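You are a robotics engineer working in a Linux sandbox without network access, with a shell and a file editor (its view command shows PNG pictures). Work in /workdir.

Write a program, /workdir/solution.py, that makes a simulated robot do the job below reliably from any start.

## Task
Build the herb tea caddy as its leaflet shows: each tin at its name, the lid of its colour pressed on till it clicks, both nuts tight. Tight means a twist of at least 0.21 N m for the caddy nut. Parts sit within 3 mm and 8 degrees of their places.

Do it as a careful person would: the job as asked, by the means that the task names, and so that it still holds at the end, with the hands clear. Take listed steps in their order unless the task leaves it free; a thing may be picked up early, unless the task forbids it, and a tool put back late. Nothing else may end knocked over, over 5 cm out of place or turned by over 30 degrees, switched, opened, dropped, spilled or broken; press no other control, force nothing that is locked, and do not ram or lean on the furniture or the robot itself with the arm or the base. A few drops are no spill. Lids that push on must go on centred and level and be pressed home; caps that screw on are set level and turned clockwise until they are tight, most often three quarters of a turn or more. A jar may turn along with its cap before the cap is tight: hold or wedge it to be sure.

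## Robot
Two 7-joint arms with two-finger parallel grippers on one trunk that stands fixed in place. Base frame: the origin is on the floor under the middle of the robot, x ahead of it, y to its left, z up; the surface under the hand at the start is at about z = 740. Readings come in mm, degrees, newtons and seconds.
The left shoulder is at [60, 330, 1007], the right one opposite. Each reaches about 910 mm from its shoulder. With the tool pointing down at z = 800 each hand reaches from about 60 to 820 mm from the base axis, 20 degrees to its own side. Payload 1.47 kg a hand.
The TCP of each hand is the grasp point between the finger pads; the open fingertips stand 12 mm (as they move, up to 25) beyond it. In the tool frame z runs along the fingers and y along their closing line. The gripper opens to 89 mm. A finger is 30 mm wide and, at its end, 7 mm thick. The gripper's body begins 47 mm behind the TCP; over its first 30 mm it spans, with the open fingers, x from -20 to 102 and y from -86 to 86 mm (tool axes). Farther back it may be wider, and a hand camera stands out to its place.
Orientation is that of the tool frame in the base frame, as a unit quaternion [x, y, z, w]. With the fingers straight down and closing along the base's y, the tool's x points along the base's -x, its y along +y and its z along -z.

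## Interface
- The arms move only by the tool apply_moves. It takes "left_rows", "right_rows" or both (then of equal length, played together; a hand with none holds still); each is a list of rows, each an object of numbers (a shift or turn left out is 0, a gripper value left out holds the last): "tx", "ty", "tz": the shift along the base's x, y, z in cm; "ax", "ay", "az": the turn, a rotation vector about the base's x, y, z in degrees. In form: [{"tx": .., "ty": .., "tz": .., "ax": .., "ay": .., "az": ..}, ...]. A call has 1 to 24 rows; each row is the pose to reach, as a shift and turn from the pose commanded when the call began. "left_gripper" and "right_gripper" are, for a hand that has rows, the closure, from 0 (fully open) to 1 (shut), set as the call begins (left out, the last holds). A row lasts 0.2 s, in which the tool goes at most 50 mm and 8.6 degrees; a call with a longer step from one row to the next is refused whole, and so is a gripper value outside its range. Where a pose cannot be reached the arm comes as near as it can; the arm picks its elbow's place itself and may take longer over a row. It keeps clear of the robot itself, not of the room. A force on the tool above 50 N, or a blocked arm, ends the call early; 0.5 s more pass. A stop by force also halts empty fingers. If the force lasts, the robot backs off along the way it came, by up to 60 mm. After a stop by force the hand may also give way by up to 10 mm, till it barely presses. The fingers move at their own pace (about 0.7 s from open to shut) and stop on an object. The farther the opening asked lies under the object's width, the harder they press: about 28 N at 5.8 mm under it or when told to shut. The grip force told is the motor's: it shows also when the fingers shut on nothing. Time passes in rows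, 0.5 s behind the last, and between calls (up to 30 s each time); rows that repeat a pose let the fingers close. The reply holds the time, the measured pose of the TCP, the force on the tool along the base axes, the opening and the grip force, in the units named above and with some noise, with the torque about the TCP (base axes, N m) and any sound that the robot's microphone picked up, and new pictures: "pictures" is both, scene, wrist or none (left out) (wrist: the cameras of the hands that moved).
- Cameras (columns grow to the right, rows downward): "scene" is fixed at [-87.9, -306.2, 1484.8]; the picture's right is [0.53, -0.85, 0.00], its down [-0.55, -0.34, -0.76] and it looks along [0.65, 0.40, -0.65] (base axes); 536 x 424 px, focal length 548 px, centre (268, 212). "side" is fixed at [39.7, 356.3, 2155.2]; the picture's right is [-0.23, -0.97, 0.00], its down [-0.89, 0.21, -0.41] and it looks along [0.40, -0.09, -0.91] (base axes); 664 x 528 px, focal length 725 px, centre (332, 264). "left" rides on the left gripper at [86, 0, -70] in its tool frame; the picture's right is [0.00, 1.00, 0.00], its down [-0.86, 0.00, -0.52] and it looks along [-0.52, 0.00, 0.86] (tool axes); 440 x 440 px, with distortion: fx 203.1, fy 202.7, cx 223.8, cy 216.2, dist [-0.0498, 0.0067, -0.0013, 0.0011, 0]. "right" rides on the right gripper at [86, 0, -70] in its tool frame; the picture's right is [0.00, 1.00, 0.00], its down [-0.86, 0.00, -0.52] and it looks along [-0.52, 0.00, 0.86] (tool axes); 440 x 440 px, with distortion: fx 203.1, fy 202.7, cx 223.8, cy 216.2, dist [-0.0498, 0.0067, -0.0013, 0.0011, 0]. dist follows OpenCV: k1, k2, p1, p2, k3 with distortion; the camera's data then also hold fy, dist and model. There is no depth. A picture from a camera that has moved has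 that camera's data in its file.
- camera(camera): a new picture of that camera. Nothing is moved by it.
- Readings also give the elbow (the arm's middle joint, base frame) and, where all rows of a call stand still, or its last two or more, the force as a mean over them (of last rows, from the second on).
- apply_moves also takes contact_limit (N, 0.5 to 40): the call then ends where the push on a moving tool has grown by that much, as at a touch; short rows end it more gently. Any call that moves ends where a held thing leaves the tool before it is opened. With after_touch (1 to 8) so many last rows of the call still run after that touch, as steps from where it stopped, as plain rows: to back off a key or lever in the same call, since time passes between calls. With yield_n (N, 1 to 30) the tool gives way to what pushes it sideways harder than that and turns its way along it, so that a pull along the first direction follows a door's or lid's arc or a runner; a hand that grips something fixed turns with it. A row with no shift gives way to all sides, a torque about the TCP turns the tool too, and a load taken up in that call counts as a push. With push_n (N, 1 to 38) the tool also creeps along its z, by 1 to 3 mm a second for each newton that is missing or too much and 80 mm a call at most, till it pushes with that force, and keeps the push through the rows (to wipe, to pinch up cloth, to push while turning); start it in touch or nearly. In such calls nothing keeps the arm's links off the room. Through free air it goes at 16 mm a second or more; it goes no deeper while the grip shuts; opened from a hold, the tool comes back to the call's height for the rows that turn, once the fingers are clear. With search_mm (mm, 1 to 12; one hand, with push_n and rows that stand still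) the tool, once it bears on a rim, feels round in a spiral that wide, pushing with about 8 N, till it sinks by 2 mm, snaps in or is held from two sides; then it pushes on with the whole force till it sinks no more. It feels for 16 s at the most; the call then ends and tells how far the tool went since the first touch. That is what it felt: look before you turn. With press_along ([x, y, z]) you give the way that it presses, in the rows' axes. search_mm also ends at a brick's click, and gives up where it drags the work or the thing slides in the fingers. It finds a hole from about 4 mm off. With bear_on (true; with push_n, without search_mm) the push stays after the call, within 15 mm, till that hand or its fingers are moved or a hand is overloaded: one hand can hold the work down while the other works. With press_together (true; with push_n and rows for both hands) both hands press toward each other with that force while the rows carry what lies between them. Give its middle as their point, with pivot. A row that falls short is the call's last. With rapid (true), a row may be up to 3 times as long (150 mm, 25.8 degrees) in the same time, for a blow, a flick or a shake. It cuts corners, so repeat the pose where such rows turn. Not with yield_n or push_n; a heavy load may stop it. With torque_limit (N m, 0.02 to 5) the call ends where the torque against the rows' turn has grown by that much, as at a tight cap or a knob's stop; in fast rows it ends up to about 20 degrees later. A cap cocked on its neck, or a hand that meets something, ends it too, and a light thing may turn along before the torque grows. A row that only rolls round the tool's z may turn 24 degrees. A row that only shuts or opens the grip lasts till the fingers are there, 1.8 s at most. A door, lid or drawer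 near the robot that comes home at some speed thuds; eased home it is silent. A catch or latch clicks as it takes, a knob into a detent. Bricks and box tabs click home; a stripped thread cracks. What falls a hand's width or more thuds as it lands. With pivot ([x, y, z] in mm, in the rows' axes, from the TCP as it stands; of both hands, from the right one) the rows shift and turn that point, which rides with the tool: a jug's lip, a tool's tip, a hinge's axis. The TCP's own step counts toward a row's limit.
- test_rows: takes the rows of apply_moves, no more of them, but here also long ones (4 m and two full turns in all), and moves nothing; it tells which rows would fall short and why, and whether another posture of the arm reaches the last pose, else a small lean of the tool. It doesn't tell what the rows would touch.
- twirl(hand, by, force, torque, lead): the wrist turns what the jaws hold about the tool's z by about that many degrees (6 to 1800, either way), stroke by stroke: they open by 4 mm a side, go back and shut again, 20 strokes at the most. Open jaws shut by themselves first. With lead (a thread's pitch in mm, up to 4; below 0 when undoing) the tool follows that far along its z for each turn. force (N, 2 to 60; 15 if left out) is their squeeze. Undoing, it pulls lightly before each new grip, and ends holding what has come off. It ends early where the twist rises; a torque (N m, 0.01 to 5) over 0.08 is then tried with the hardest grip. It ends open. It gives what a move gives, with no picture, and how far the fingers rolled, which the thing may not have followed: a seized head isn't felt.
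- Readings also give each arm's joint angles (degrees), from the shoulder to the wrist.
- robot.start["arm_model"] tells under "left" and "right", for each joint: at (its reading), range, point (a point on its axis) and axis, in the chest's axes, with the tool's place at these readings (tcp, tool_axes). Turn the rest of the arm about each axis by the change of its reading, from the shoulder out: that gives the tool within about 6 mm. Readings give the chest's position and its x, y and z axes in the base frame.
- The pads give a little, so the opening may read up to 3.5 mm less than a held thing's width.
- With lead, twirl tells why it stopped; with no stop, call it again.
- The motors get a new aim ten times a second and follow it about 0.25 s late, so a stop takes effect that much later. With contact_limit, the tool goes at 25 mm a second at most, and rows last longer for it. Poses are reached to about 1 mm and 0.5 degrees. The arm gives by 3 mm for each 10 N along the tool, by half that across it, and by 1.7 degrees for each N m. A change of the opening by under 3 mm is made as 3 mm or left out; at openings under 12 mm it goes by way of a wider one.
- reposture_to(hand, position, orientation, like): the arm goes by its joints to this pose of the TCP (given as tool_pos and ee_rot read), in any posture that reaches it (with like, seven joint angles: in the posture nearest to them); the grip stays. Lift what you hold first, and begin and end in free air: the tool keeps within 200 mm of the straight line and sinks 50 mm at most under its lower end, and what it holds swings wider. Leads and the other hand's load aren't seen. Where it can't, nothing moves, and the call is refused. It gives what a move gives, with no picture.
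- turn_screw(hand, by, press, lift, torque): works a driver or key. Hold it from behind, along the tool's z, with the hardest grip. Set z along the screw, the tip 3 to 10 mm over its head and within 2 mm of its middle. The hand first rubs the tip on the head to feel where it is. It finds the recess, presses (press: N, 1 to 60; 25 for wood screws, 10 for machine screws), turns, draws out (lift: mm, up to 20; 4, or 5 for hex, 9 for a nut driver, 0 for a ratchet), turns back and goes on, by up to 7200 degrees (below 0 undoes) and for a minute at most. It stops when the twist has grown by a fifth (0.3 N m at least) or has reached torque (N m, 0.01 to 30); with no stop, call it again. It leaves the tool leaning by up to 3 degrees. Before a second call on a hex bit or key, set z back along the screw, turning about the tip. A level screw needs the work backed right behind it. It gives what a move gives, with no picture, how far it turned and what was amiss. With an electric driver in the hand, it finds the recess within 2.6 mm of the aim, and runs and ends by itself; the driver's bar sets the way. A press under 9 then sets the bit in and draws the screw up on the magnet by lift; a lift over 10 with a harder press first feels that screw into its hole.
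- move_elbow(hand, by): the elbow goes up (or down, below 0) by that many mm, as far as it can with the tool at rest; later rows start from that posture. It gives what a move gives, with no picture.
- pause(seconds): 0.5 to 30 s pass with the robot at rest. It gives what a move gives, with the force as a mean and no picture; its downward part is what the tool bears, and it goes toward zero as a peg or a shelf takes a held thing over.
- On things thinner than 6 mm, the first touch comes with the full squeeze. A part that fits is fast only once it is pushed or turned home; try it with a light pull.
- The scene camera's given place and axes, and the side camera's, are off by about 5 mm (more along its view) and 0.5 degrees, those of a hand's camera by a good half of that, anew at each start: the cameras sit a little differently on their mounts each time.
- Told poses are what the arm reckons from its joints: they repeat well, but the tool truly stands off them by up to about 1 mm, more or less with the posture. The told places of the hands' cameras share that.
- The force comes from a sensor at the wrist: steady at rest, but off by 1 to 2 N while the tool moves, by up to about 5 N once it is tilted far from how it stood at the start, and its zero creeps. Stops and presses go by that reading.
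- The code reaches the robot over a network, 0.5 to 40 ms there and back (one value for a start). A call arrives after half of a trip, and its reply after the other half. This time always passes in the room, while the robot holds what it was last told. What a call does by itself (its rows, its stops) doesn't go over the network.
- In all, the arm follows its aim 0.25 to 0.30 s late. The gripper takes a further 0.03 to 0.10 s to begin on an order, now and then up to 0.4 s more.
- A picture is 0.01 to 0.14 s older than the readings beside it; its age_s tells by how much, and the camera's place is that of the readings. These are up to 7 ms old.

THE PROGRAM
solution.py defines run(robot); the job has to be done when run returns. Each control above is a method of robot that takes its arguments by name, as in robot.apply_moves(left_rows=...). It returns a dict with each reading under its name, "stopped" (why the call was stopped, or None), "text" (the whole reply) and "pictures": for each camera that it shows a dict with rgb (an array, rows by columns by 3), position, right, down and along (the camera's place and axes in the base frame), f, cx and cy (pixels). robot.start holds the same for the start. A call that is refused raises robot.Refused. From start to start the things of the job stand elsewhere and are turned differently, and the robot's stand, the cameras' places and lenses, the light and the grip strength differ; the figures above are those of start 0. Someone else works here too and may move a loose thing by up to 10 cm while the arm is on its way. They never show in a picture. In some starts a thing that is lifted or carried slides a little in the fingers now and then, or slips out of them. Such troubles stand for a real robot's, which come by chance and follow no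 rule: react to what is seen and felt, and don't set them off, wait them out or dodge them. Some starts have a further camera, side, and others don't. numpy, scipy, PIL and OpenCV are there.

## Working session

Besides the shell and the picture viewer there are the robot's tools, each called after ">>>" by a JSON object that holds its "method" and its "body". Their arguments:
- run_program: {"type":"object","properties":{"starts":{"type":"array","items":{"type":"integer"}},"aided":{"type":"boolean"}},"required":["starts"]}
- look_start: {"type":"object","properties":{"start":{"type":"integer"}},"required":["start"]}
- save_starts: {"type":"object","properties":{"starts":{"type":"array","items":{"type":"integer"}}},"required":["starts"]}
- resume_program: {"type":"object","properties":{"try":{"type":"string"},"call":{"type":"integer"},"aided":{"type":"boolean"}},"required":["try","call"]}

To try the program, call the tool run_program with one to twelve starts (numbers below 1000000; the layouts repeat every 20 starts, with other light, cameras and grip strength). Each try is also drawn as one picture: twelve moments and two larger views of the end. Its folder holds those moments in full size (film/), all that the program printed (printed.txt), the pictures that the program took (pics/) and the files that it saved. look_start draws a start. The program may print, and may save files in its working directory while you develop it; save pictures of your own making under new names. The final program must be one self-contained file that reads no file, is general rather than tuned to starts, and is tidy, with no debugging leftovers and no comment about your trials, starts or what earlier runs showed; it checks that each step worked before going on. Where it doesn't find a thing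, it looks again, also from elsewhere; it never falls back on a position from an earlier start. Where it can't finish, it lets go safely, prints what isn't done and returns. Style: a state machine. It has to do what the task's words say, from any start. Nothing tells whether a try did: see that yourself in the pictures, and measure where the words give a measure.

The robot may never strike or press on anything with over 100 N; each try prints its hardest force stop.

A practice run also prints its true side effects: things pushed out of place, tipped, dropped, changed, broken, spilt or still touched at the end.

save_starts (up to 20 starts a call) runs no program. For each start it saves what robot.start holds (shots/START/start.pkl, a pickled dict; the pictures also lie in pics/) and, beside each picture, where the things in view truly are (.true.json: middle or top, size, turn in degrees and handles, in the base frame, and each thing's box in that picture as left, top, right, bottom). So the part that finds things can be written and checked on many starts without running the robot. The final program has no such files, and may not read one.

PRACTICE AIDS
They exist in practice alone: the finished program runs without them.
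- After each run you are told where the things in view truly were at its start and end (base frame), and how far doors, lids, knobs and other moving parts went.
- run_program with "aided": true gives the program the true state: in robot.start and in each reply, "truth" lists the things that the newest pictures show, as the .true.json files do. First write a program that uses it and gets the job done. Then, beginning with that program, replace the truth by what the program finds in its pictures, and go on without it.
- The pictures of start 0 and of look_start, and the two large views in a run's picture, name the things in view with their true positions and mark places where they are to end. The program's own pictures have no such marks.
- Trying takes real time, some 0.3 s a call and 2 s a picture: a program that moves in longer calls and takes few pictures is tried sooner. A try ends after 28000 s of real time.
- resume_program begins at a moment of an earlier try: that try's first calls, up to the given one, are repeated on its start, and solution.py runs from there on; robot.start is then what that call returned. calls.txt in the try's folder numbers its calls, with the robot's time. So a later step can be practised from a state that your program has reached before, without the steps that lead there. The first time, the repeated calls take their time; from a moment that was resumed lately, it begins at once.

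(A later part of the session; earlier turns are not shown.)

```bash
cd /workdir && cat src/p3_vision.py
```

```text
# ---------------------------------------------------------------- pictures

# Middle hue, half range of hues, least and greatest saturation.
COLOURS = {"pink": (340, 24, 0.13, 0.85), "green": (110, 38, 0.25, 1.1),
           "yellow": (50, 14, 0.44, 1.1), "orange": (22, 14, 0.50, 1.1),
           "purple": (274, 26, 0.22, 1.1), "blue": (223, 19, 0.30, 1.1),
           "wood": (25, 14, 0.33, 1.1), "pale": (40, 12, 0.20, 0.80),
           "brass": (48, 16, 0.25, 1.1), "tinted": (0, 360, 0.27, 1.1),
           "mat": (160, 55, 0.07, 0.36), "plain": (0, 360, -1.0, 0.30),
           "ground": (0, 360, -1.0, 0.42)}


def ramp(value, width):
    return np.clip(0.5 + value / width, 0, 1)


def sample(image, pixels, method=cv2.INTER_LINEAR):
    grid = np.asarray(pixels, np.float32)
    return cv2.remap(image, grid if grid.ndim == 3 else grid[:, None], None, method)


class Camera:
    """A hand camera: its lens, its place on the tool and its colour balance."""

    def __init__(self, picture, tool):
        axes = Rotation.from_matrix(np.array([picture["right"], picture["down"], picture["along"]], float).T)
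        self.mount = tool.inverse() @ Pose(picture["position"], axes.as_matrix())
        self.focal = np.array([picture["f"], picture.get("fy", picture["f"])])
        self.centre = np.array([picture["cx"], picture["cy"]])
        self.dist = np.array(picture.get("dist", [0] * 5), float)
        self.rows, self.columns = picture["rgb"].shape[:2]
        grid = np.stack(np.meshgrid(np.arange(0, self.columns, 4), np.arange(0, self.rows, 4)), -1)
        flat = cv2.undistortPoints((grid.reshape(-1, 1, 2) + 1.5 - self.centre) / self.focal,
                                   np.eye(3), self.dist)[:, 0]
        self.rays = np.column_stack([flat, np.ones(len(flat))])
        self.balance = np.ones(3, np.float32)

    def take_balance(self, pictures):
        """Make the brighter of the greyish surfaces in these pictures neutral."""
        pixels = np.vstack([cv2.blur(p, (5, 5))[:self.rows * 3 // 4:3, ::3].reshape(-1, 3) for p in pictures])
        top, low = pixels.max(1).astype(float), pixels.min(1)
        grey = (top - low < 0.25 * top) & (top > 50) & (top < 240)
        if grey.sum() > 200:
            pixels = pixels[grey & (top >= np.median(top[grey]))].astype(np.float32)
            self.balance = 1 / np.median(pixels / pixels.mean(1, keepdims=True), axis=0)

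    def project(self, local):
        depth = local[..., 2]
        x, y = (local[..., i] / np.maximum(depth, 1.0) for i in (0, 1))
        k1, k2, p1, p2, k3 = self.dist
        r = np.minimum(x * x + y * y, 9.0)
        bent = np.stack([x * k + 2 * p1 * x * y + p2 * (r + 2 * x * x),
                         y * k + p1 * (r + 2 * y * y) + 2 * p2 * x * y], -1)
        return np.where(depth[..., None] > 15, np.clip(bent * self.focal + self.centre, -99, 999), -99)


class View:
    """A picture of a hand camera, with the tool's pose and the solids of its fingers."""

    def __init__(self, camera, rgb, tool, fingers):
        self.camera, self.rgb, self.tool, self.fingers = camera, rgb, tool, fingers
        self.image = cv2.GaussianBlur(self.rgb.astype(np.float32), (0, 0), 0.7)
        self.maps = {}

    @property
    def pose(self):
        return self.tool @ self.camera.mount

    def project(self, points):
        return self.camera.project(self.pose.into(points))

    def colour(self, name):
        """How much each pixel has this colour, from 0 to 1."""
        if "hsv" not in self.maps:
            smooth = cv2.GaussianBlur(self.image, (0, 0), 0.7) * self.camera.balance
            self.maps["hsv"] = cv2.split(cv2.cvtColor(smooth + 3, cv2.COLOR_RGB2HSV))
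        if name not in self.maps:
            hue, saturation, value = self.maps["hsv"]
            middle, half, least, most = COLOURS[name]
            self.maps[name] = (ramp(half - np.abs(wrap(hue - middle)), 8) * ramp(value - 24, 12)
                               * ramp(saturation - least, 0.08) * ramp(most - saturation, 0.08))
        return self.maps[name]

    def hidden(self, points, things, margin=2.0):
        eye = self.pose.p
        local, lens = self.tool.into(points), self.camera.mount.p
        return np.any([s.hides(lens, local, 0.8) for s in self.fingers]
                      + [t.hides(eye, points, margin) for t in things], axis=0)

    def shows(self, points, thing, others):
        """Which of these points of the thing can be seen."""
        u = self.project(points)
        seen = (u > 5).all(1) & (u < np.subtract(self.rgb.shape[1::-1], 6)).all(1)
        if seen.any():
            inside = points[seen]
            ahead = inside + unit(self.pose.p - inside) * 1.5
            hidden = self.hidden(ahead, others, 0.0) | self.hidden(ahead + (ahead - inside) * 5, others)
            seen[seen] = ~(hidden | thing.hides(self.pose.p, inside, -0.6))
        return seen

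    def open_pixels(self, things):
        """1 where the picture shows neither the hand nor any of the things."""
        camera, far = self.camera, self.pose.out(self.camera.rays * 2000)
        if "hand" not in self.maps:
            self.maps["hand"] = self.hidden(far, [])
        for thing in things:
            if thing.pose not in self.maps:
                self.maps[thing.pose] = thing.hides(self.pose.p, far, 1.0)
        clear = ~np.any([self.maps[key] for key in ["hand"] + [t.pose for t in things]], axis=0)
        clear = clear.reshape(-1, math.ceil(camera.columns / 4)).astype(np.float32)
        return cv2.resize(clear, (camera.columns, camera.rows))

    def edges(self, marks, reach):
        """Look across each mark for the edge, up to reach pixels off.

        Gives the pixels found, the directions across the marks and where an edge was there.
        """
        u = self.project(marks[:, :3])
        along = unit(self.project(marks[:, :3] + marks[:, 3:6] * 0.5) - u)
        across = along[:, ::-1] * [-1, 1]
        steps = np.arange(-reach - 2.5, reach + 2.51, 0.25)
        grid = u[:, None] + steps[:, None] * across[:, None]
        profile = sum(sample(self.image, grid + k * along[:, None], cv2.INTER_CUBIC)
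                      for k in (-1.2, 0, 1.2)) / 3
        white = profile.min(2)
        strength = np.where(marks[:, 6:] > 0, white[:, 8:-8] - (white[:, :-16] + white[:, 16:]) / 2,
                            np.linalg.norm(profile[:, 10:-6] - profile[:, 6:-10], axis=2))
        left, middle, right = strength[:, :-2], strength[:, 1:-1], strength[:, 2:]
        offsets = steps[9:-9]
        merit = np.where((middle >= left) & (middle > right), middle, 0)
        best = np.argmax(merit * np.exp(-0.8 * (offsets / reach) ** 2), axis=1)
        a, b, c = (v[np.arange(len(best)), best] for v in (left, middle, right))
        offset = offsets[best] + np.clip(0.125 * (a - c) / (a - 2 * b + c - 1e-6), -0.2, 0.2)
        return u + offset[:, None] * across, across, merit[np.arange(len(best)), best] > 6


# ---------------------------------------------------------------- fitting shapes to pictures

# How far a pose may be off: three shifts in mm, then three turns in degrees.
LOOSE = (20, 20, 10, 10, 10, 10)
STANDING = (20, 20, 5, 0.1, 0.1, 10)
RESTING = (20, 20, 3, 0.5, 0.5, 10)
SEATED = (10, 10, 0.3, 0.3, 0.3, 3)
SLIDING = (20, 20, 0.02, 0.01, 0.01, 10)
HELD_FAST = (0.5, 0.2, 0.5, 0.1, 0.3, 0.1)
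HELD_LOOSELY = (0.7, 0.2, 4, 0.1, 2, 0.1)
HELD_LEVEL = (0.05, 0.05, 4, 0.05, 0.05, 0.05)
COARSE, FINE = (6, 4, 3, 2, 1.5), (3, 2, 1.5, 1.5)
# The merit from which a thing counts as found, and from which no other pose is tried.
FOUND, SURE = 0.18, 0.42


def visible_marks(thing, view, others):
    marks = thing.shape.edges(thing.pose.into(view.pose.p))
    marks = np.hstack([thing.pose.out(marks[:, :3]), marks[:, 3:6] @ thing.pose.R.T, marks[:, 6:]])
    return marks[view.shows(marks[:, :3], thing, others)]


def fit(things, views, others, slack, reaches=FINE, axes=np.eye(3), camera=None):
    """Move the things, within the slack along these axes, till their edges match the views.

    With camera, that camera's place on its tool is adjusted along with them.
    """
    count = 6 * len(things)
    spread = np.array(list(slack) * len(things) + ([3, 3, 3, 0.5, 0.5, 0.5] if camera else []), float)
    moved = np.zeros(len(spread))
    for reach in reaches:
        slopes, misses = [], []
        for k, thing in enumerate(things):
            rest = list(others) + things[:k] + things[k + 1:]
            for view in views:
                marks = visible_marks(thing, view, rest)
                if len(marks) < 4:
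                    continue
                found, across, good = view.edges(marks, reach)
                points, found, across = marks[good, :3], found[good], across[good]
                now = view.project(points)
                pull = np.stack([((view.project(points + d * 0.1) - now) * across).sum(1) * 10
                                 for d in np.eye(3)], 1)
                slope = np.zeros((len(points), len(spread)))
                turn = np.radians(np.cross(points - thing.pose.p, pull))
                slope[:, 6 * k:6 * k + 6] = np.hstack([pull @ axes, turn @ axes])
                if view.camera is camera:
                    eye = view.pose
                    turn = np.radians(np.cross(points - eye.p, pull))
                    slope[:, count:] = -np.hstack([pull @ eye.R, turn @ eye.R])
                slopes.append(slope)
                misses.append(((found - now) * across).sum(1))
        if not slopes:
            return
        slope, miss, step = np.vstack(slopes), np.concatenate(misses), 0 * moved
        for scale in (reach, reach / 2, reach / 4, reach / 4):
            weighted = slope.T / (1 + ((miss - slope @ step) / scale) ** 2) / max(1, reach / 2) ** 2
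            step = np.linalg.solve(weighted @ slope + np.diag(spread ** -2),
                                   weighted @ miss - moved / spread ** 2)
        moved += step
        for thing, part in zip(things, step.reshape(-1, 6)):
            thing.pose = thing.pose.turned(rot(axes @ part[3:])).shifted(axes @ part[:3])
        if camera:
            camera.mount = camera.mount @ Pose(step[-6:-3], rot(step[-3:]))


def evidence(thing, views, others):
    """The share of its edges and of its colours that show where the thing is thought to be.

    The edges along each of its axes are counted apart, so that the many long ones cannot make up for the ends.
    """
    hits, counts, spots = np.zeros(3), np.zeros(3), {}
    for view in views:
        marks = visible_marks(thing, view, others)
        if len(marks) < 4:
            continue
        found, _, good = view.edges(marks, 2.5)
        good &= np.linalg.norm(found - view.project(marks[:, :3]), axis=1) < 1.0
        ways = np.abs(marks[:, 3:6] @ thing.pose.R).argmax(1)
        hits += np.bincount(ways[good], minlength=3)
        counts += np.bincount(ways, minlength=3)
        for colour, points in thing.shape.spots:
            points = thing.pose.out(points)
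            points = points[view.shows(points, thing, others)]
            if len(points):
                spots.setdefault(colour, []).append(sample(view.colour(colour), view.project(points)))
    chief = thing.shape.spots[0][0]
    shares = [np.vstack(values).mean() if colour == chief else 0.3 + 0.7 * np.vstack(values).mean()
              for colour, values in spots.items()]
    if not shares:
        return 0.0, 0.0
    weights = np.sqrt(counts)
    edges = np.prod(((hits + 0.5) / (counts + 2)) ** (weights / weights.sum()))
    return edges, math.prod(shares) ** (1 / len(shares))


def merit(thing, views, others):
    edges, colours = evidence(thing, views, others)
    return edges * colours


def poses_near(thing):
    """Other poses from which a fit may come out better."""
    pose = thing.pose
    ways = [spin(heading(pose.y) + a)[:, 0] for a in range(0, 360, 90)]
    poses = [pose.shifted(way * 7) for way in ways]
    if thing.shape.round and thing.tilt < 45:
        foot = pose.out(-UP * thing.shape.height)
        poses += [pose.turned(swing(pose.z, UP), about) for about in (foot, pose.p)]
        poses += [pose.turned(rot(way * 10), foot) for way in ways]
    return poses


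class Search:
    """Views laid over each other on level planes, to find a thing by its outline and colours."""

    def __init__(self, thing, views, others, low, high):
        self.thing, self.shape, self.views, self.others = thing, thing.shape, views, others
        self.cell = max(3.0, self.shape.radius / 40)
        self.open = [view.open_pixels(others) for view in views]
        self.ground = np.stack(np.meshgrid(*(np.arange(a, b, self.cell) for a, b in zip(low, high))), -1)
        self.planes = {}
        self.table = self.table_top()

    def table_top(self):
        """1 well within the outline of the largest stretches of bare table or mat."""
        bare = cv2.morphologyEx(np.uint8(self.plane("ground", TABLE) > 0.5), cv2.MORPH_OPEN, np.ones((5, 5)))
        outlines = cv2.findContours(bare, cv2.RETR_EXTERNAL, cv2.CHAIN_APPROX_SIMPLE)[0]
        large = [line for line in outlines if cv2.contourArea(line) > 0.3 * max(map(cv2.contourArea, outlines))]
        top = np.zeros_like(bare)
        if large:
            cv2.fillConvexPoly(top, cv2.convexHull(np.vstack(large)), 1)
        return cv2.erode(top, np.ones([1 + 2 * round(18 / self.cell)] * 2))

    def plane(self, colour, z):
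        """How much of the colour the views show at this height, as a mean over those that see it."""
        if (colour, z) not in self.planes:
            points = np.dstack([self.ground, np.full(self.ground.shape[:2], z)]).astype(np.float32)
            total = looks = 0
            for view, clear in zip(self.views, self.open):
                u = view.project(points)
                total = total + sample(view.colour(colour) * clear, u)
                looks = looks + sample(0.7 * clear + 0.3 * view.open_pixels([]), u)
            self.planes[colour, z] = total / (looks + 0.3)
        return self.planes[colour, z]

    def match(self, lie):
        """For each place on the ground, how well the shape fits there when it lies so."""
        cells = math.ceil((self.shape.radius + 12) / self.cell)
        steps = np.arange(-cells, cells + 1) * self.cell
        patch = np.stack(np.meshgrid(steps, steps, [0.0]), -1)[:, :, 0]
        cues, scores = {}, []
        for colour, solid in self.shape.paint:
            cues.setdefault((colour, round(lie.out(solid.pose.p)[2])), []).append(solid)
        for (colour, z), solids in cues.items():
            gap = np.min([s.distance(lie.into(patch + UP * z)) for s in solids], axis=0)
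            inside, halo = gap < 0.3, (gap > self.cell) & (gap < self.cell + 8)
            if inside.sum() > 20:
                side = np.round(np.arctan2(*np.gradient(gap)) * 2 / math.pi).astype(int) % 4
                halo = halo / (1 + np.bincount(side[halo], minlength=4)[side])
                kernel = (inside / inside.sum() - halo / halo.sum()).astype(np.float32)
                scores.append(cv2.filter2D(self.plane(colour, z), -1, kernel, borderType=cv2.BORDER_CONSTANT))
        return scores[0] * np.mean([0.3 + 0.7 * score.clip(0) for score in scores[1:]] or [1.0], axis=0)

    def guesses(self, rest, floor):
        """The likeliest poses of the shape in one of its ways to lie."""
        turn, period, _ = rest
        lift = floor - (self.shape.skin @ rot(turn).T)[:, 2].min()
        step = min(20.0, 200 * self.cell / self.shape.radius)
        lie = Pose(UP * lift + rot(turn)[:, 2] * LEVEL * self.shape.height / 2, rot(turn))
        lies = [Pose(R=spin(yaw)) @ lie for yaw in np.linspace(0, period, max(1, round(period / step)), endpoint=False)]
        scores = np.array([self.match(lie) for lie in lies]) * self.table
        least = max(0.04, 0.45 * scores.max())
        for _ in range(3):
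            k, row, column = np.unravel_index(np.argmax(scores), scores.shape)
            if scores[k, row, column] < least:
                return
            place = self.ground[row, column]
            yield lies[k].shifted([*place, 0])
            scores[:, np.linalg.norm(self.ground - place, axis=2) < 0.6 * self.shape.radius] = 0

    def possible(self, thing):
        """Whether it would lie on the table there, and not within a part."""
        if not sample(self.table, [(thing.middle[:2] - self.ground[0, 0]) / self.cell], cv2.INTER_NEAREST):
            return False
        core = (thing.surface()[0] + thing.middle) / 2
        return all((other.distance(core) < 0).mean() < 0.2 for other in self.others if other.shape.width)

    def tried(self, starts, slack):
        """The merit and the pose of the best fit from these starts."""
        first = self.thing.at(starts[0])
        views = [view for view in self.views if len(visible_marks(first, view, self.others)) > 12]
        best = (0.0, None)
        for start in starts:
            trial = self.thing.at(start)
            fit([trial], views, self.others, slack, COARSE)
            score = merit(trial, views, self.others)
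            if score > best[0] and self.possible(trial):
                best = (score, trial.pose)
        return best

    def best(self, floor):
        """The merit and the pose of the best fit on a floor of about that height."""
        best = (0.0, None)
        for rest in self.shape.rests:
            turn, _, lean = rest
            slack = LOOSE if lean else RESTING if self.shape.width else STANDING
            found = (0.0, None)
            for pose in self.guesses(rest, floor):
                starts = [pose] + [pose.turned(rot(spin(a)[:, 0] * lean)) for a in range(0, 360, 90) if lean]
                if self.shape.width and not self.shape.round:
                    starts += [pose.shifted(pose.x * s * 9) for s in SIGNS]
                if turn == ON_END:
                    starts = [pose.turned(spin(a), self.thing.at(pose).middle) for a in range(0, 360, 45)]
                    starts += [start.shifted(start.z * self.shape.height / 4) for start in starts]
                found = max(found, self.tried(starts, slack), key=first_item)
            while found[1]:
                best = max(best, found, key=first_item)
                again = self.tried(poses_near(self.thing.at(found[1])), slack)
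                found = again if again[0] > found[0] + 0.02 else (0.0, None)
            if best[0] > SURE and self.thing.at(best[1]).tilt < 30:
                break
        return best
```

```bash
cd /workdir && cat src/p4_motion.py src/p5_plan.py
```

```text
# ---------------------------------------------------------------- arms

class Trouble(Exception):
    """A step did not go as planned."""


class Link:
    """The robot and its newest readings."""

    def __init__(self, robot):
        self.robot, self.reply = robot, robot.start

    def ask(self, control, **arguments):
        try:
            return getattr(self.robot, control)(**arguments)
        except self.robot.Refused as refusal:
            raise Trouble(f"{control} was refused: {refusal}") from None

    def act(self, control, **arguments):
        self.reply = self.ask(control, **arguments)
        return self.reply


class Arm:
    """An arm with its hand and camera.

    held is the part in its fingers and hold that part's pose there. aim is the commanded pose, from which
    the rows of a move count, and rest the force that the wrist reads in free air.
    """

    WRIST, WRIST_OFFSET, STRETCH = 247.0, 76.0, 644.0
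    ROWS = 22
    GIVE = 0.5

    def __init__(self, link, name):
        self.link, self.name, self.side = link, name, 1 if name == "left" else -1
        self.shoulder = link.reply["chest position"] + np.array([60.0, 330.0 * self.side, 0.0])
        pictures = link.reply["pictures"]
        if name not in pictures:
            pictures = link.ask("camera", camera=name)["pictures"]
        self.camera = Camera(pictures[name], self.pose)
        self.held = self.hold = None
        self.aim, self.rest = self.pose, self.reading("force")

    def reading(self, key):
        return np.array(self.link.reply[f"{self.name}_{key}"], float)

    @property
    def pose(self):
        return Pose(self.reading("tool_pos"), Rotation.from_quat(self.reading("ee_rot")).as_matrix())

    @property
    def gap(self):
        return float(self.reading("finger_gap"))

    @property
    def load(self):
        return self.reading("force") - self.rest

    def look(self):
        picture = self.link.ask("camera", camera=self.name)["pictures"][self.name]
        return View(self.camera, picture["rgb"], self.pose, gripper_solids(self.gap)[:9])

    def radial(self, point):
        return unit((point - self.shoulder) * LEVEL)

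    def leaning(self, point, lean):
        """The direction that leans so far from straight down, away from the shoulder."""
        return self.radial(point) * math.sin(math.radians(lean)) - UP * math.cos(math.radians(lean))

    def posed(self, point, way, twist):
        """The tool at this point with its fingers that way. The wrist's stop lies at twist 0 and 360."""
        return Pose(point, swing(-UP, way) @ downward(heading(point - self.shoulder) + twist))

    def twist(self, pose):
        return (heading(swing(pose.z, -UP) @ -pose.x) - heading(pose.p - self.shoulder)) % 360

    def slack(self, pose):
        """How much farther the arm could stretch at this pose."""
        wrist = pose.p - self.WRIST * pose.z - self.shoulder
        return self.STRETCH - norm(wrist - self.WRIST_OFFSET * unit(wrist - pose.z * (wrist @ pose.z)))

    def reaches(self, pose):
        return (self.slack(pose) > 0 and abs(self.twist(pose) - 180) < 150
                and norm((pose.p - self.shoulder) * LEVEL) > 230)

    def drawn_in(self, pose):
        """The pose, brought toward the shoulder as far as it takes to reach it."""
        return pose.shifted(self.radial(pose.p) * min(0.0, 1.2 * self.slack(pose)))

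    def path(self, start, goal):
        """The poses of a straight move that does not take the wrist across its stop."""
        first, last = self.twist(start), self.twist(goal)
        if abs(first - 180) > 150:
            wrist = 180 + self.side * self.reading("joint angles")[6]
            first = wrist + wrap(first - wrist)
        turn = rotvec(swing(start.z, goal.z))

        def between(share):
            return self.posed(start.p + (goal.p - start.p) * share, rot(turn * share) @ start.z,
                              first + (last - first) * share)

        shares = np.linspace(0, 1, 17)
        rows = np.cumsum([0] + [1e-6 + max(norm(b.p - a.p) / 40, norm(rotvec(b.R @ a.R.T)) / 7)
                                for a, b in itertools.pairwise(map(between, shares))])
        steps = np.linspace(0, rows[-1], 1 + math.ceil(rows[-1]))
        return [between(share) for share in np.interp(steps[1:], rows, shares)]

    def rows(self, poses):
        steps = [[*(pose.p - self.aim.p) / 10, *rotvec(pose.R @ self.aim.R.T)] for pose in poses]
        return [dict(zip(("tx", "ty", "tz", "ax", "ay", "az"), map(float, step))) for step in steps]

    def play(self, poses, gap=None, free=False, **options):
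        """Move through the poses. Tells whether a limit given in the options ended the move.

        A move that ends in free air shows where the aim truly lies and what the wrist reads unloaded.
        """
        if gap is not None:
            options[f"{self.name}_gripper"] = float(np.clip(1 - gap / FULL_GAP, 0, 1))
        for first in range(0, len(poses), self.ROWS):
            way = [self.aim] + poses[first:first + self.ROWS]
            stopped = self.link.act("apply_moves", **{f"{self.name}_rows": self.rows(way[1:])}, **options)["stopped"]
            self.aim, pose = way[-1], self.pose
            if stopped:
                passed = [a.toward(b, k / 8) for a, b in itertools.pairwise(way) for k in range(9)]
                self.aim = pose if "the measured one" in stopped else min(passed, key=pose.apart)
            elif free:
                self.aim = self.aim.toward(pose, 0.25 if self.aim.apart(pose) < 2 else 1.0)
                self.rest = self.reading("force")
            elif "push_n" in options:
                self.aim = self.aim.at_height(pose.p[2] - self.GIVE * self.load[2])
            if self.held:
                self.held.pose = pose @ self.hold
                if gap is None and self.gap < self.held.shape.width - 5:
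                    raise Trouble(f"the {self.held.name} left the fingers")
            if stopped and ("asked" in stopped or "search_mm" in options):
                return True
            if stopped:
                raise Trouble(stopped)
        return False

    def move(self, goal, gap=None):
        """Go straight to a goal in free air."""
        for _ in range(3):
            self.play(self.path(self.aim, goal) + [goal], gap, free=True)
            if self.pose.apart(goal) < 2:
                return
        if self.pose.apart(goal) > 6:
            raise Trouble(f"the {self.name} arm fell short")

    def withdraw(self, way, far):
        """Draw the hand that way into free air, gently at first."""
        self.play([self.aim.shifted(way * min(far, d)) for d in (4, 10, 20, 35, 52, far, far)], free=True)

    def feel(self, goal, limit, step=2.5):
        """Go slowly toward the goal. Tells whether a touch ended the move."""
        count = math.ceil(self.aim.apart(goal) / step + 0.01)
        return self.play([self.aim.toward(goal, (k + 1) / count) for k in range(count)], contact_limit=limit)

    def bear_down(self, poses, push, **options):
        """Go through the poses at whatever height keeps up the push."""
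        self.play([pose.at_height(self.aim.p[2]) for pose in poses], push_n=push, press_along=[0, 0, -1], **options)

    def grip(self, gap):
        """Set the opening and wait till the fingers stand still."""
        self.play([self.aim] * 2, gap)
        for _ in range(2):
            if abs(self.gap - gap) < 3.5 or self.reading("finger_force") > 12:
                return
            self.play([self.aim] * 3, gap)

    def wrench(self, torque):
        """Turn what lies between the fingers a little. Tells whether it has withstood the torque."""
        text = self.link.act("twirl", hand=self.name, by=20, force=40, torque=torque)["text"]
        self.aim = self.pose
        return "rose to the torque" in text


# ---------------------------------------------------------------- the parts and the scene

AREA = ((330, -560), (1000, 860))
BACK_AREA = ((680, -330), (1100, 680))
MARGIN = 15.0
APPROACH = 70.0
STROKE = 27.0


@dataclass(frozen=True)
class Handling:
    """How a kind of part is taken and put in. Lengths are in mm, angles in degrees, forces in N."""

    depth: float                    # of the fingertips below its top
    release: float                  # the opening beyond its width when it is let go
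    hover: float                    # above its place, for the last look
    touch: float                    # the push that counts as a touch
    wiggle: tuple                   # shift, turn and push with which it feels its way in
    held: tuple = HELD_FAST         # how far its pose in the fingers may be off
    short: float = 2.8              # how far above its place the hand may stop
    sink: float = 0                 # how far it still has to go down once it has been put in
    spins: tuple = (0, 180)         # the turns in which it fits its place
    leans: tuple = (0, -8, 8)       # of the fingers about their closing line
    rolls: tuple = (0,)             # of the fingers about its length
    offsets: tuple = (0,)           # of the fingers along its length


ANY_SPIN = tuple(range(0, 360, 15))
ROLLS = (0, -7, 7, -14, 14, -21, 21)
LONG_DIVIDER = Handling(18, 12, 60, 3, (2.2, 0.6, 2), short=16, rolls=ROLLS, offsets=(0, -57, 57))
CROSS_DIVIDER = Handling(12, 12, 48, 3, (2.2, 0.8, 2), sink=12.5, rolls=ROLLS)
TIN = Handling(19, 5.5, 70, 3, (4.0, 0, 2), HELD_LOOSELY, short=10, spins=ANY_SPIN)
LID = Handling(11, 5, 34, 2.5, (2.5, 0, 1.5), HELD_LOOSELY, spins=ANY_SPIN)
HANDLE = Handling(18, 16, 44, 3, (2.2, 0.5, 2), short=10, rolls=ROLLS, offsets=(0, -15, 15))
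NUT = Handling(10.4, 7, 26, 2.5, (3.0, 0, 6), HELD_LEVEL, short=3.5, sink=6, leans=(0,))
LID_SET, LID_HOME = 7.3, 6.2


class Part(Thing):
    """place is where it belongs and seat where it has been put, both in the box's frame."""

    def __init__(self, name, shape, handling, place, tin=None):
        super().__init__(name, shape)
        self.handling, self.place, self.tin = handling, place, tin
        self.seat = None
        self.done = False
        self.troubles = 0
        self.shunned = []


def leaflet_parts():
    """The parts in the order of the leaflet."""
    parts = [Part("long divider", divider_shape(89.5, (-30, 30)), LONG_DIVIDER, Pose((0, 0, -0.5)))]
    parts += [Part(f"{which} cross divider", divider_shape(59.5, ()), CROSS_DIVIDER, Pose((x, 0, -0.5), spin(90)))
              for which, x in (("first", 30), ("second", -30))]
    tins = {colour: Part(f"{colour} tin", tin_shape(colour), TIN, Pose((*cell, 60 - BOX_DEPTH)))
            for colour, cell in CELLS.items()}
    parts += tins.values()
    parts += [Part(f"{colour} lid", lid_shape(colour), LID, tin.place.shifted(UP * LID_SET), tin)
              for colour, tin in tins.items()]
    parts.append(Part("handle", handle_shape(), HANDLE, Pose((0, 0, FOOT_TOP + 76))))
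    parts += [Part(f"{which} nut", nut_shape(), NUT, Pose((x, 0, FOOT_TOP + 14)))
              for which, x in (("first", STUD_X), ("second", -STUD_X))]
    return parts


class Scene:
    """What is known of the things on the table."""

    def __init__(self):
        self.box = Thing("box", box_shape())
        self.leaflet = Thing("leaflet", leaflet_shape())
        self.mats = [Thing("mat", mat_shape(160, 139)), Thing("mat", mat_shape(158, 128))]
        self.table = Thing("table", Shape([block(2000, 2000, (-400, 0))]), Pose(UP * TABLE))
        self.stands = []
        self.parts = leaflet_parts()

    def of_kind(self, *kinds):
        return [part for part in self.parts if any(part.handling is kind for kind in kinds)]

    def others(self, thing=None):
        """The things that may hide this one."""
        return [t for t in (self.box, self.leaflet, *self.parts) if t.pose and t is not thing]

    def obstacles(self, thing=None):
        return self.others(thing) + [t for t in (self.table, *self.mats, *self.stands) if t.pose]

    def find(self, thing, views, area=AREA):
        """Search the views for the thing. Tells whether it is there."""
        floor = TABLE + (6 if thing.shape.width else 0)
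        others = self.others(thing) + [mat for mat in self.mats if thing in self.mats and mat.pose]
        score, pose = Search(thing, views, others, *area).best(floor)
        if score > FOUND:
            thing.pose, thing.views = pose, list(views)
        return score > FOUND

    def refit(self, thing, views, slack, starts=(), axes=np.eye(3), enough=SURE):
        """Fit the thing anew, from other starts too till the merit is enough. Tells whether the last view shows it."""
        others, best = self.others(thing), (0.0, None)
        for start in (thing.pose, *starts):
            trial = thing.at(start)
            fit([trial], views, others, slack, COARSE, axes)
            edges, colours = evidence(trial, views[-1:], others)
            best = max(best, (edges * (0.45 + 0.55 * colours), trial.pose), key=first_item)
            if best[0] > enough:
                break
        if best[0] > FOUND:
            thing.pose = best[1]
        return best[0] > FOUND

    def track_box(self, views):
        """Follow the box, with all that sits in it. Tells whether it is about where it was."""
        pose = self.box.pose
        starts = [pose.shifted(spin(a)[:, 0] * 6) for a in range(0, 360, 90)]
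        starts += [pose.turned(spin(3 * s)) for s in SIGNS]
        seen = self.refit(self.box, views, SLIDING, starts)
        self.carry_along()
        return seen

    def carry_along(self):
        for part in self.parts:
            if part.seat:
                part.pose = self.box.pose @ part.seat

    def target(self, part):
        """Where the hand has to put the part. A lid goes onto its tin as that stands."""
        if part.tin:
            return self.box.pose @ Pose(part.tin.seat.p).at_height(part.place.p[2])
        return self.box.pose @ part.place.shifted(UP * part.handling.sink)

    def rooms(self, movers, obstacles, most):
        return np.array([min(mover.clearance(thing, most) for mover in movers) for thing in obstacles])

    def crowding(self, movers, part):
        """A cost that grows as the movers come near things other than the part."""
        rooms = self.rooms(movers, self.obstacles(part), 8.0)
        if rooms.min() < -1:
            return math.inf
        return float(((8 - rooms) ** 2).sum() / 4 + 40 * np.maximum(0, 1.5 - rooms).sum())

    def route(self, arm, goal, gap):
        """The poses of the lowest way to the goal that keeps the hand and its load clear."""
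        start, obstacles = arm.aim, self.obstacles(arm.held)

        def movers(tool):
            return [hand(tool, gap)] + ([arm.held.at(tool @ arm.hold)] if arm.held else [])

        def room(tool):
            return self.rooms(movers(tool), obstacles, MARGIN).min()

        def raised(tool, level):
            return arm.drawn_in(tool.shifted(UP * max(0, level - min(m.bottom for m in movers(tool)))))

        ends = [(tool, room(tool)) for tool in (start, goal)]
        for height in (105, 150, 210, 290):
            stops = [start, raised(start, TABLE + height), raised(goal, TABLE + height), goal]
            poses = [pose for a, b in itertools.pairwise(stops) if a.apart(b) > 1 for pose in arm.path(a, b) + [b]]
            halves = [Pose((a.p + b.p) / 2, b.R) for a, b in itertools.pairwise(poses) if norm(a.p - b.p) > 20]
            if all(room(tool) > min(MARGIN, *(at + 0.15 * tool.apart(end) for end, at in ends)) - 1.5
                   for tool in poses + halves):
                return poses
        raise Trouble("there is no clear way")


# ---------------------------------------------------------------- planning grips and moves

@dataclass
class Plan:
    """How to move a part. With a spot it is only brought there, to be taken anew."""

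    arm: Arm
    grip: Pose      # the tool in the part's frame
    gap: float      # the opening on the way to the part
    cost: float
    spot: Pose = None


def centred(part, hold):
    """The part's pose in the tool's frame once the fingers have shut on it."""
    z = unit(hold.z * [1, 0, 1])
    y = np.array([0, 1 if part.shape.round or hold.y[1] > 0 else -1, 0])
    return Pose(hold.p * [1, 0, 1], np.array([cross(y, z), y, z]).T)


def grip_at(part, depth, beyond, lean, offset=0.0, roll=0.0):
    """The tool in the part's frame, with the fingertips so far beyond a point at that depth."""
    axes = rot((roll, 0, 0)) @ rot((0, lean, 0)) @ downward(0)
    return Pose(np.array([offset, 0, -depth]) + axes[:, 2] * (beyond - tip_length(part.shape.width)), axes)


def top_grip(part, lean, offset=0.0, roll=0.0):
    beyond = 6 - 15 * abs(math.tan(math.radians(lean)))
    return grip_at(part, part.handling.depth - 6, beyond, lean, offset, roll)


def all_round(part, grip):
    return [Pose(R=spin(yaw)) @ grip for yaw in (ANY_SPIN if part.shape.round else (0, 180))]


def turned_on_spot(part, pose, turn):
    return pose.turned(spin(turn), part.at(pose).middle)


def strain(arm, tool):
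    """A cost that grows toward the ends of the arm's reach and of the wrist's twist."""
    if not (arm.reaches(tool) and arm.reaches(tool.shifted(UP * APPROACH))):
        return math.inf
    return (abs(arm.twist(tool) - 180) / 75) ** 3 + max(0, 12 - arm.slack(tool)) / 2


class Planner:
    def __init__(self, scene, worker, helper):
        self.scene, self.worker, self.helper = scene, worker, helper

    def plan(self, part):
        plan = self.direct(part) or (self.relay(part) if part.shape.round else None)
        if not plan:
            raise Trouble(f"there is no way to take the {part.name}")
        return plan

    def best_grip(self, part, choices):
        """The cheapest of these (cost, arm, grip) that finds room at the part."""
        rated = []
        for cost, arm, grip in choices:
            tool = part.pose @ grip
            cost += strain(arm, tool) + 25 * sum(tool.apart(tried) < 25 for tried in part.shunned)
            rated += [(cost + extra, arm, grip, part.shape.width + more) for more, extra in ((20, 0), (12, 6), (7, 16))]
        best, least = None, math.inf
        for cost, arm, grip, gap in sorted(rated, key=first_item):
            if cost >= least:
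                break
            tool = part.pose @ grip
            hands = [hand(tool, part.shape.width)] + [hand(tool.shifted(-tool.z * back), gap) for back in (0, 30)]
            cost += self.scene.crowding(hands, part)
            if cost < least:
                best, least = Plan(arm, grip, gap, cost), cost
        return best

    def setting(self, arm, part, hold, target, spins):
        """The cheapest way to set the held part on the target: its cost and the turn of the part."""
        best = (math.inf, None)
        for turn in spins:
            tool = turned_on_spot(part, target, turn) @ hold.inverse()
            swings = [tool.turned(spin(s * STROKE)) for s in SIGNS] if part.handling is NUT else []
            cost = max(strain(arm, pose) for pose in [tool, *swings])
            cost += norm(tool.z * LEVEL) * angle(tool.z * LEVEL, arm.radial(tool.p)) / 10
            if cost < best[0]:
                cost += self.scene.crowding([hand(tool, part.shape.width + part.handling.release)], part)
                best = min(best, (cost, turn), key=first_item)
        return best

    def direct(self, part):
        """A grip with which the working arm can put the part into the box."""
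        way, choices = part.handling, []
        if part.tilt > 30:
            return None
        for lean, offset in itertools.product(way.leans, way.offsets):
            hold = top_grip(part, lean, offset).inverse()
            cost = self.setting(self.worker, part, hold, self.scene.target(part), way.spins)[0]
            cost += abs(lean) + abs(offset)
            choices += [(cost + 1.5 * abs(roll), self.worker, grip) for roll in way.rolls
                        for grip in all_round(part, top_grip(part, lean, offset, roll))]
        return self.best_grip(part, choices)

    def relay_choices(self, part, leans):
        """For each arm and each way to hold the part, the grips all round it with their costs."""
        if part.handling is TIN:
            grips = [(lean ** 2 / 100 + extra, grip_at(part, depth, 8, lean * s)) for lean in leans for s in SIGNS
                     for depth, extra in ((28, 0), (15, 8))]
        else:
            grips = [(lean ** 2 / 30, top_grip(part, lean * s)) for lean in leans if lean < 20 for s in SIGNS]
        return [[(cost + angle((part.pose @ turned).z, -UP) ** 2 / 100, arm, turned)
                 for turned in all_round(part, grip)]
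                for cost, grip in grips for arm in (self.worker, self.helper)]

    def relay(self, part):
        """Stand the part where the working arm can take it, or else lay it where that can be done."""
        for leans, rest in ((range(0, 57, 8), UPRIGHT), (range(64, 129, 8), ON_END)):
            plans = [self.best_grip(part, choices) for choices in self.relay_choices(part, leans)]
            best, least = None, math.inf
            for plan in sorted(filter(None, plans), key=lambda plan: plan.cost)[:10]:
                if plan.cost + 5 < least:
                    cost, plan.spot = self.spot(plan.arm, part, centred(part, plan.grip.inverse()), rest)
                    if plan.cost + cost < least:
                        best, least = plan, plan.cost + cost
            if best:
                return best
        return None

    def free_ground(self, part, radius):
        """Level and free places between the mats' outer edges, and the room round each."""
        scene = self.scene
        bounds = np.vstack([t.surface()[1] for t in (scene.box, *scene.mats) if t.pose])
        low, high = bounds.min(0)[:2] + radius + 10, bounds.max(0)[:2] - radius
        places = np.array([(x, y, TABLE) for x in np.arange(low[0], high[0], 12)
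                           for y in np.arange(low[1], high[1], 12)])
        level = np.ones(len(places), bool)
        for mat in (mat for mat in scene.mats if mat.pose):
            outside = (np.abs(mat.pose.into(places)[:, :2]) - mat.shape.solids[0].half[:2]).max(1)
            level &= np.abs(outside) > radius + 10
            places[outside < 0, 2] += mat.shape.height
        places = places[level]
        rooms = [t.distance(places + UP * z) for t in scene.others(part) + scene.stands for z in (8, 40)]
        return places, np.min(rooms, axis=0) - radius

    def spot(self, arm, part, hold, rest):
        """The cost and the pose of the best spot for this arm to set the part down on."""
        places, rooms = self.free_ground(part, 25 if rest == UPRIGHT else 38)
        taker = self.worker if rest == UPRIGHT else arm
        far, near = (np.linalg.norm((places - a.shoulder) * LEVEL, axis=1) for a in (taker, arm))
        costs = (np.maximum(0, far - (650 if rest == UPRIGHT else 560)) + np.maximum(0, near - 650) / 4
                 + 1.5 * np.maximum(0, (45 if rest == UPRIGHT else 70) - rooms))
        costs[(rooms < 8) | (far > 700)] = math.inf
        best = (math.inf, None)
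        for _ in range(12):
            k = np.argmin(costs + 0.02 * np.linalg.norm(places - part.pose.p, axis=1))
            if costs[k] + 3 >= best[0]:
                break
            lie = part.at(Pose(R=spin(heading(arm.shoulder - places[k])) @ rot(rest)))
            if (lie.pose @ hold.inverse()).z[2] > 0:
                lie.pose = lie.pose @ Pose(R=spin(180))
            pose = lie.pose.shifted(places[k] - lie.middle * LEVEL - UP * lie.bottom)
            cost, turn = self.setting(arm, part, hold, pose, ANY_SPIN if rest == UPRIGHT else range(-75, 76, 15))
            if costs[k] + cost < best[0]:
                best = (costs[k] + cost, turned_on_spot(part, pose, turn))
            costs[np.linalg.norm(places - places[k], axis=1) < 30] = math.inf
        return best

    def box_in_reach(self, box):
        points = box.out([(s * STUD_X, 0, 45) for s in SIGNS] + [(*cell, 45) for cell in CELLS.values()])
        return all(self.worker.slack(Pose(p + UP * APPROACH, downward(0))) > 3 for p in points)

    def box_shift(self):
        """The least move of the box that brings all its places within the working arm's reach."""
        scene = self.scene
        box, inward = scene.box.pose, -self.worker.radial(scene.box.pose.p)
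        loose = [t for t in scene.obstacles(scene.box) if t is not scene.table and not getattr(t, "seat", None)]
        least = min(4.0, scene.rooms([scene.box], loose, 4.0).min()) - 0.5
        moves = itertools.product(range(10, 150, 5), range(-60, 61, 20), (0, -8, 8, -16, 16))
        for far, side, turn in sorted(moves, key=lambda m: m[0] + abs(m[1]) / 20 + abs(m[2])):
            shift = spin(side) @ inward
            way = [box.turned(spin(turn * s)).shifted(shift * far * s) for s in (0.25, 0.5, 0.75, 1)]
            if (self.box_in_reach(way[-1].shifted(-inward * 5))
                    and scene.rooms([scene.box.at(pose) for pose in way], loose, 4.0).min() > least):
                return way[-1]
        raise Trouble("the box is out of reach and has no room to be moved")
```

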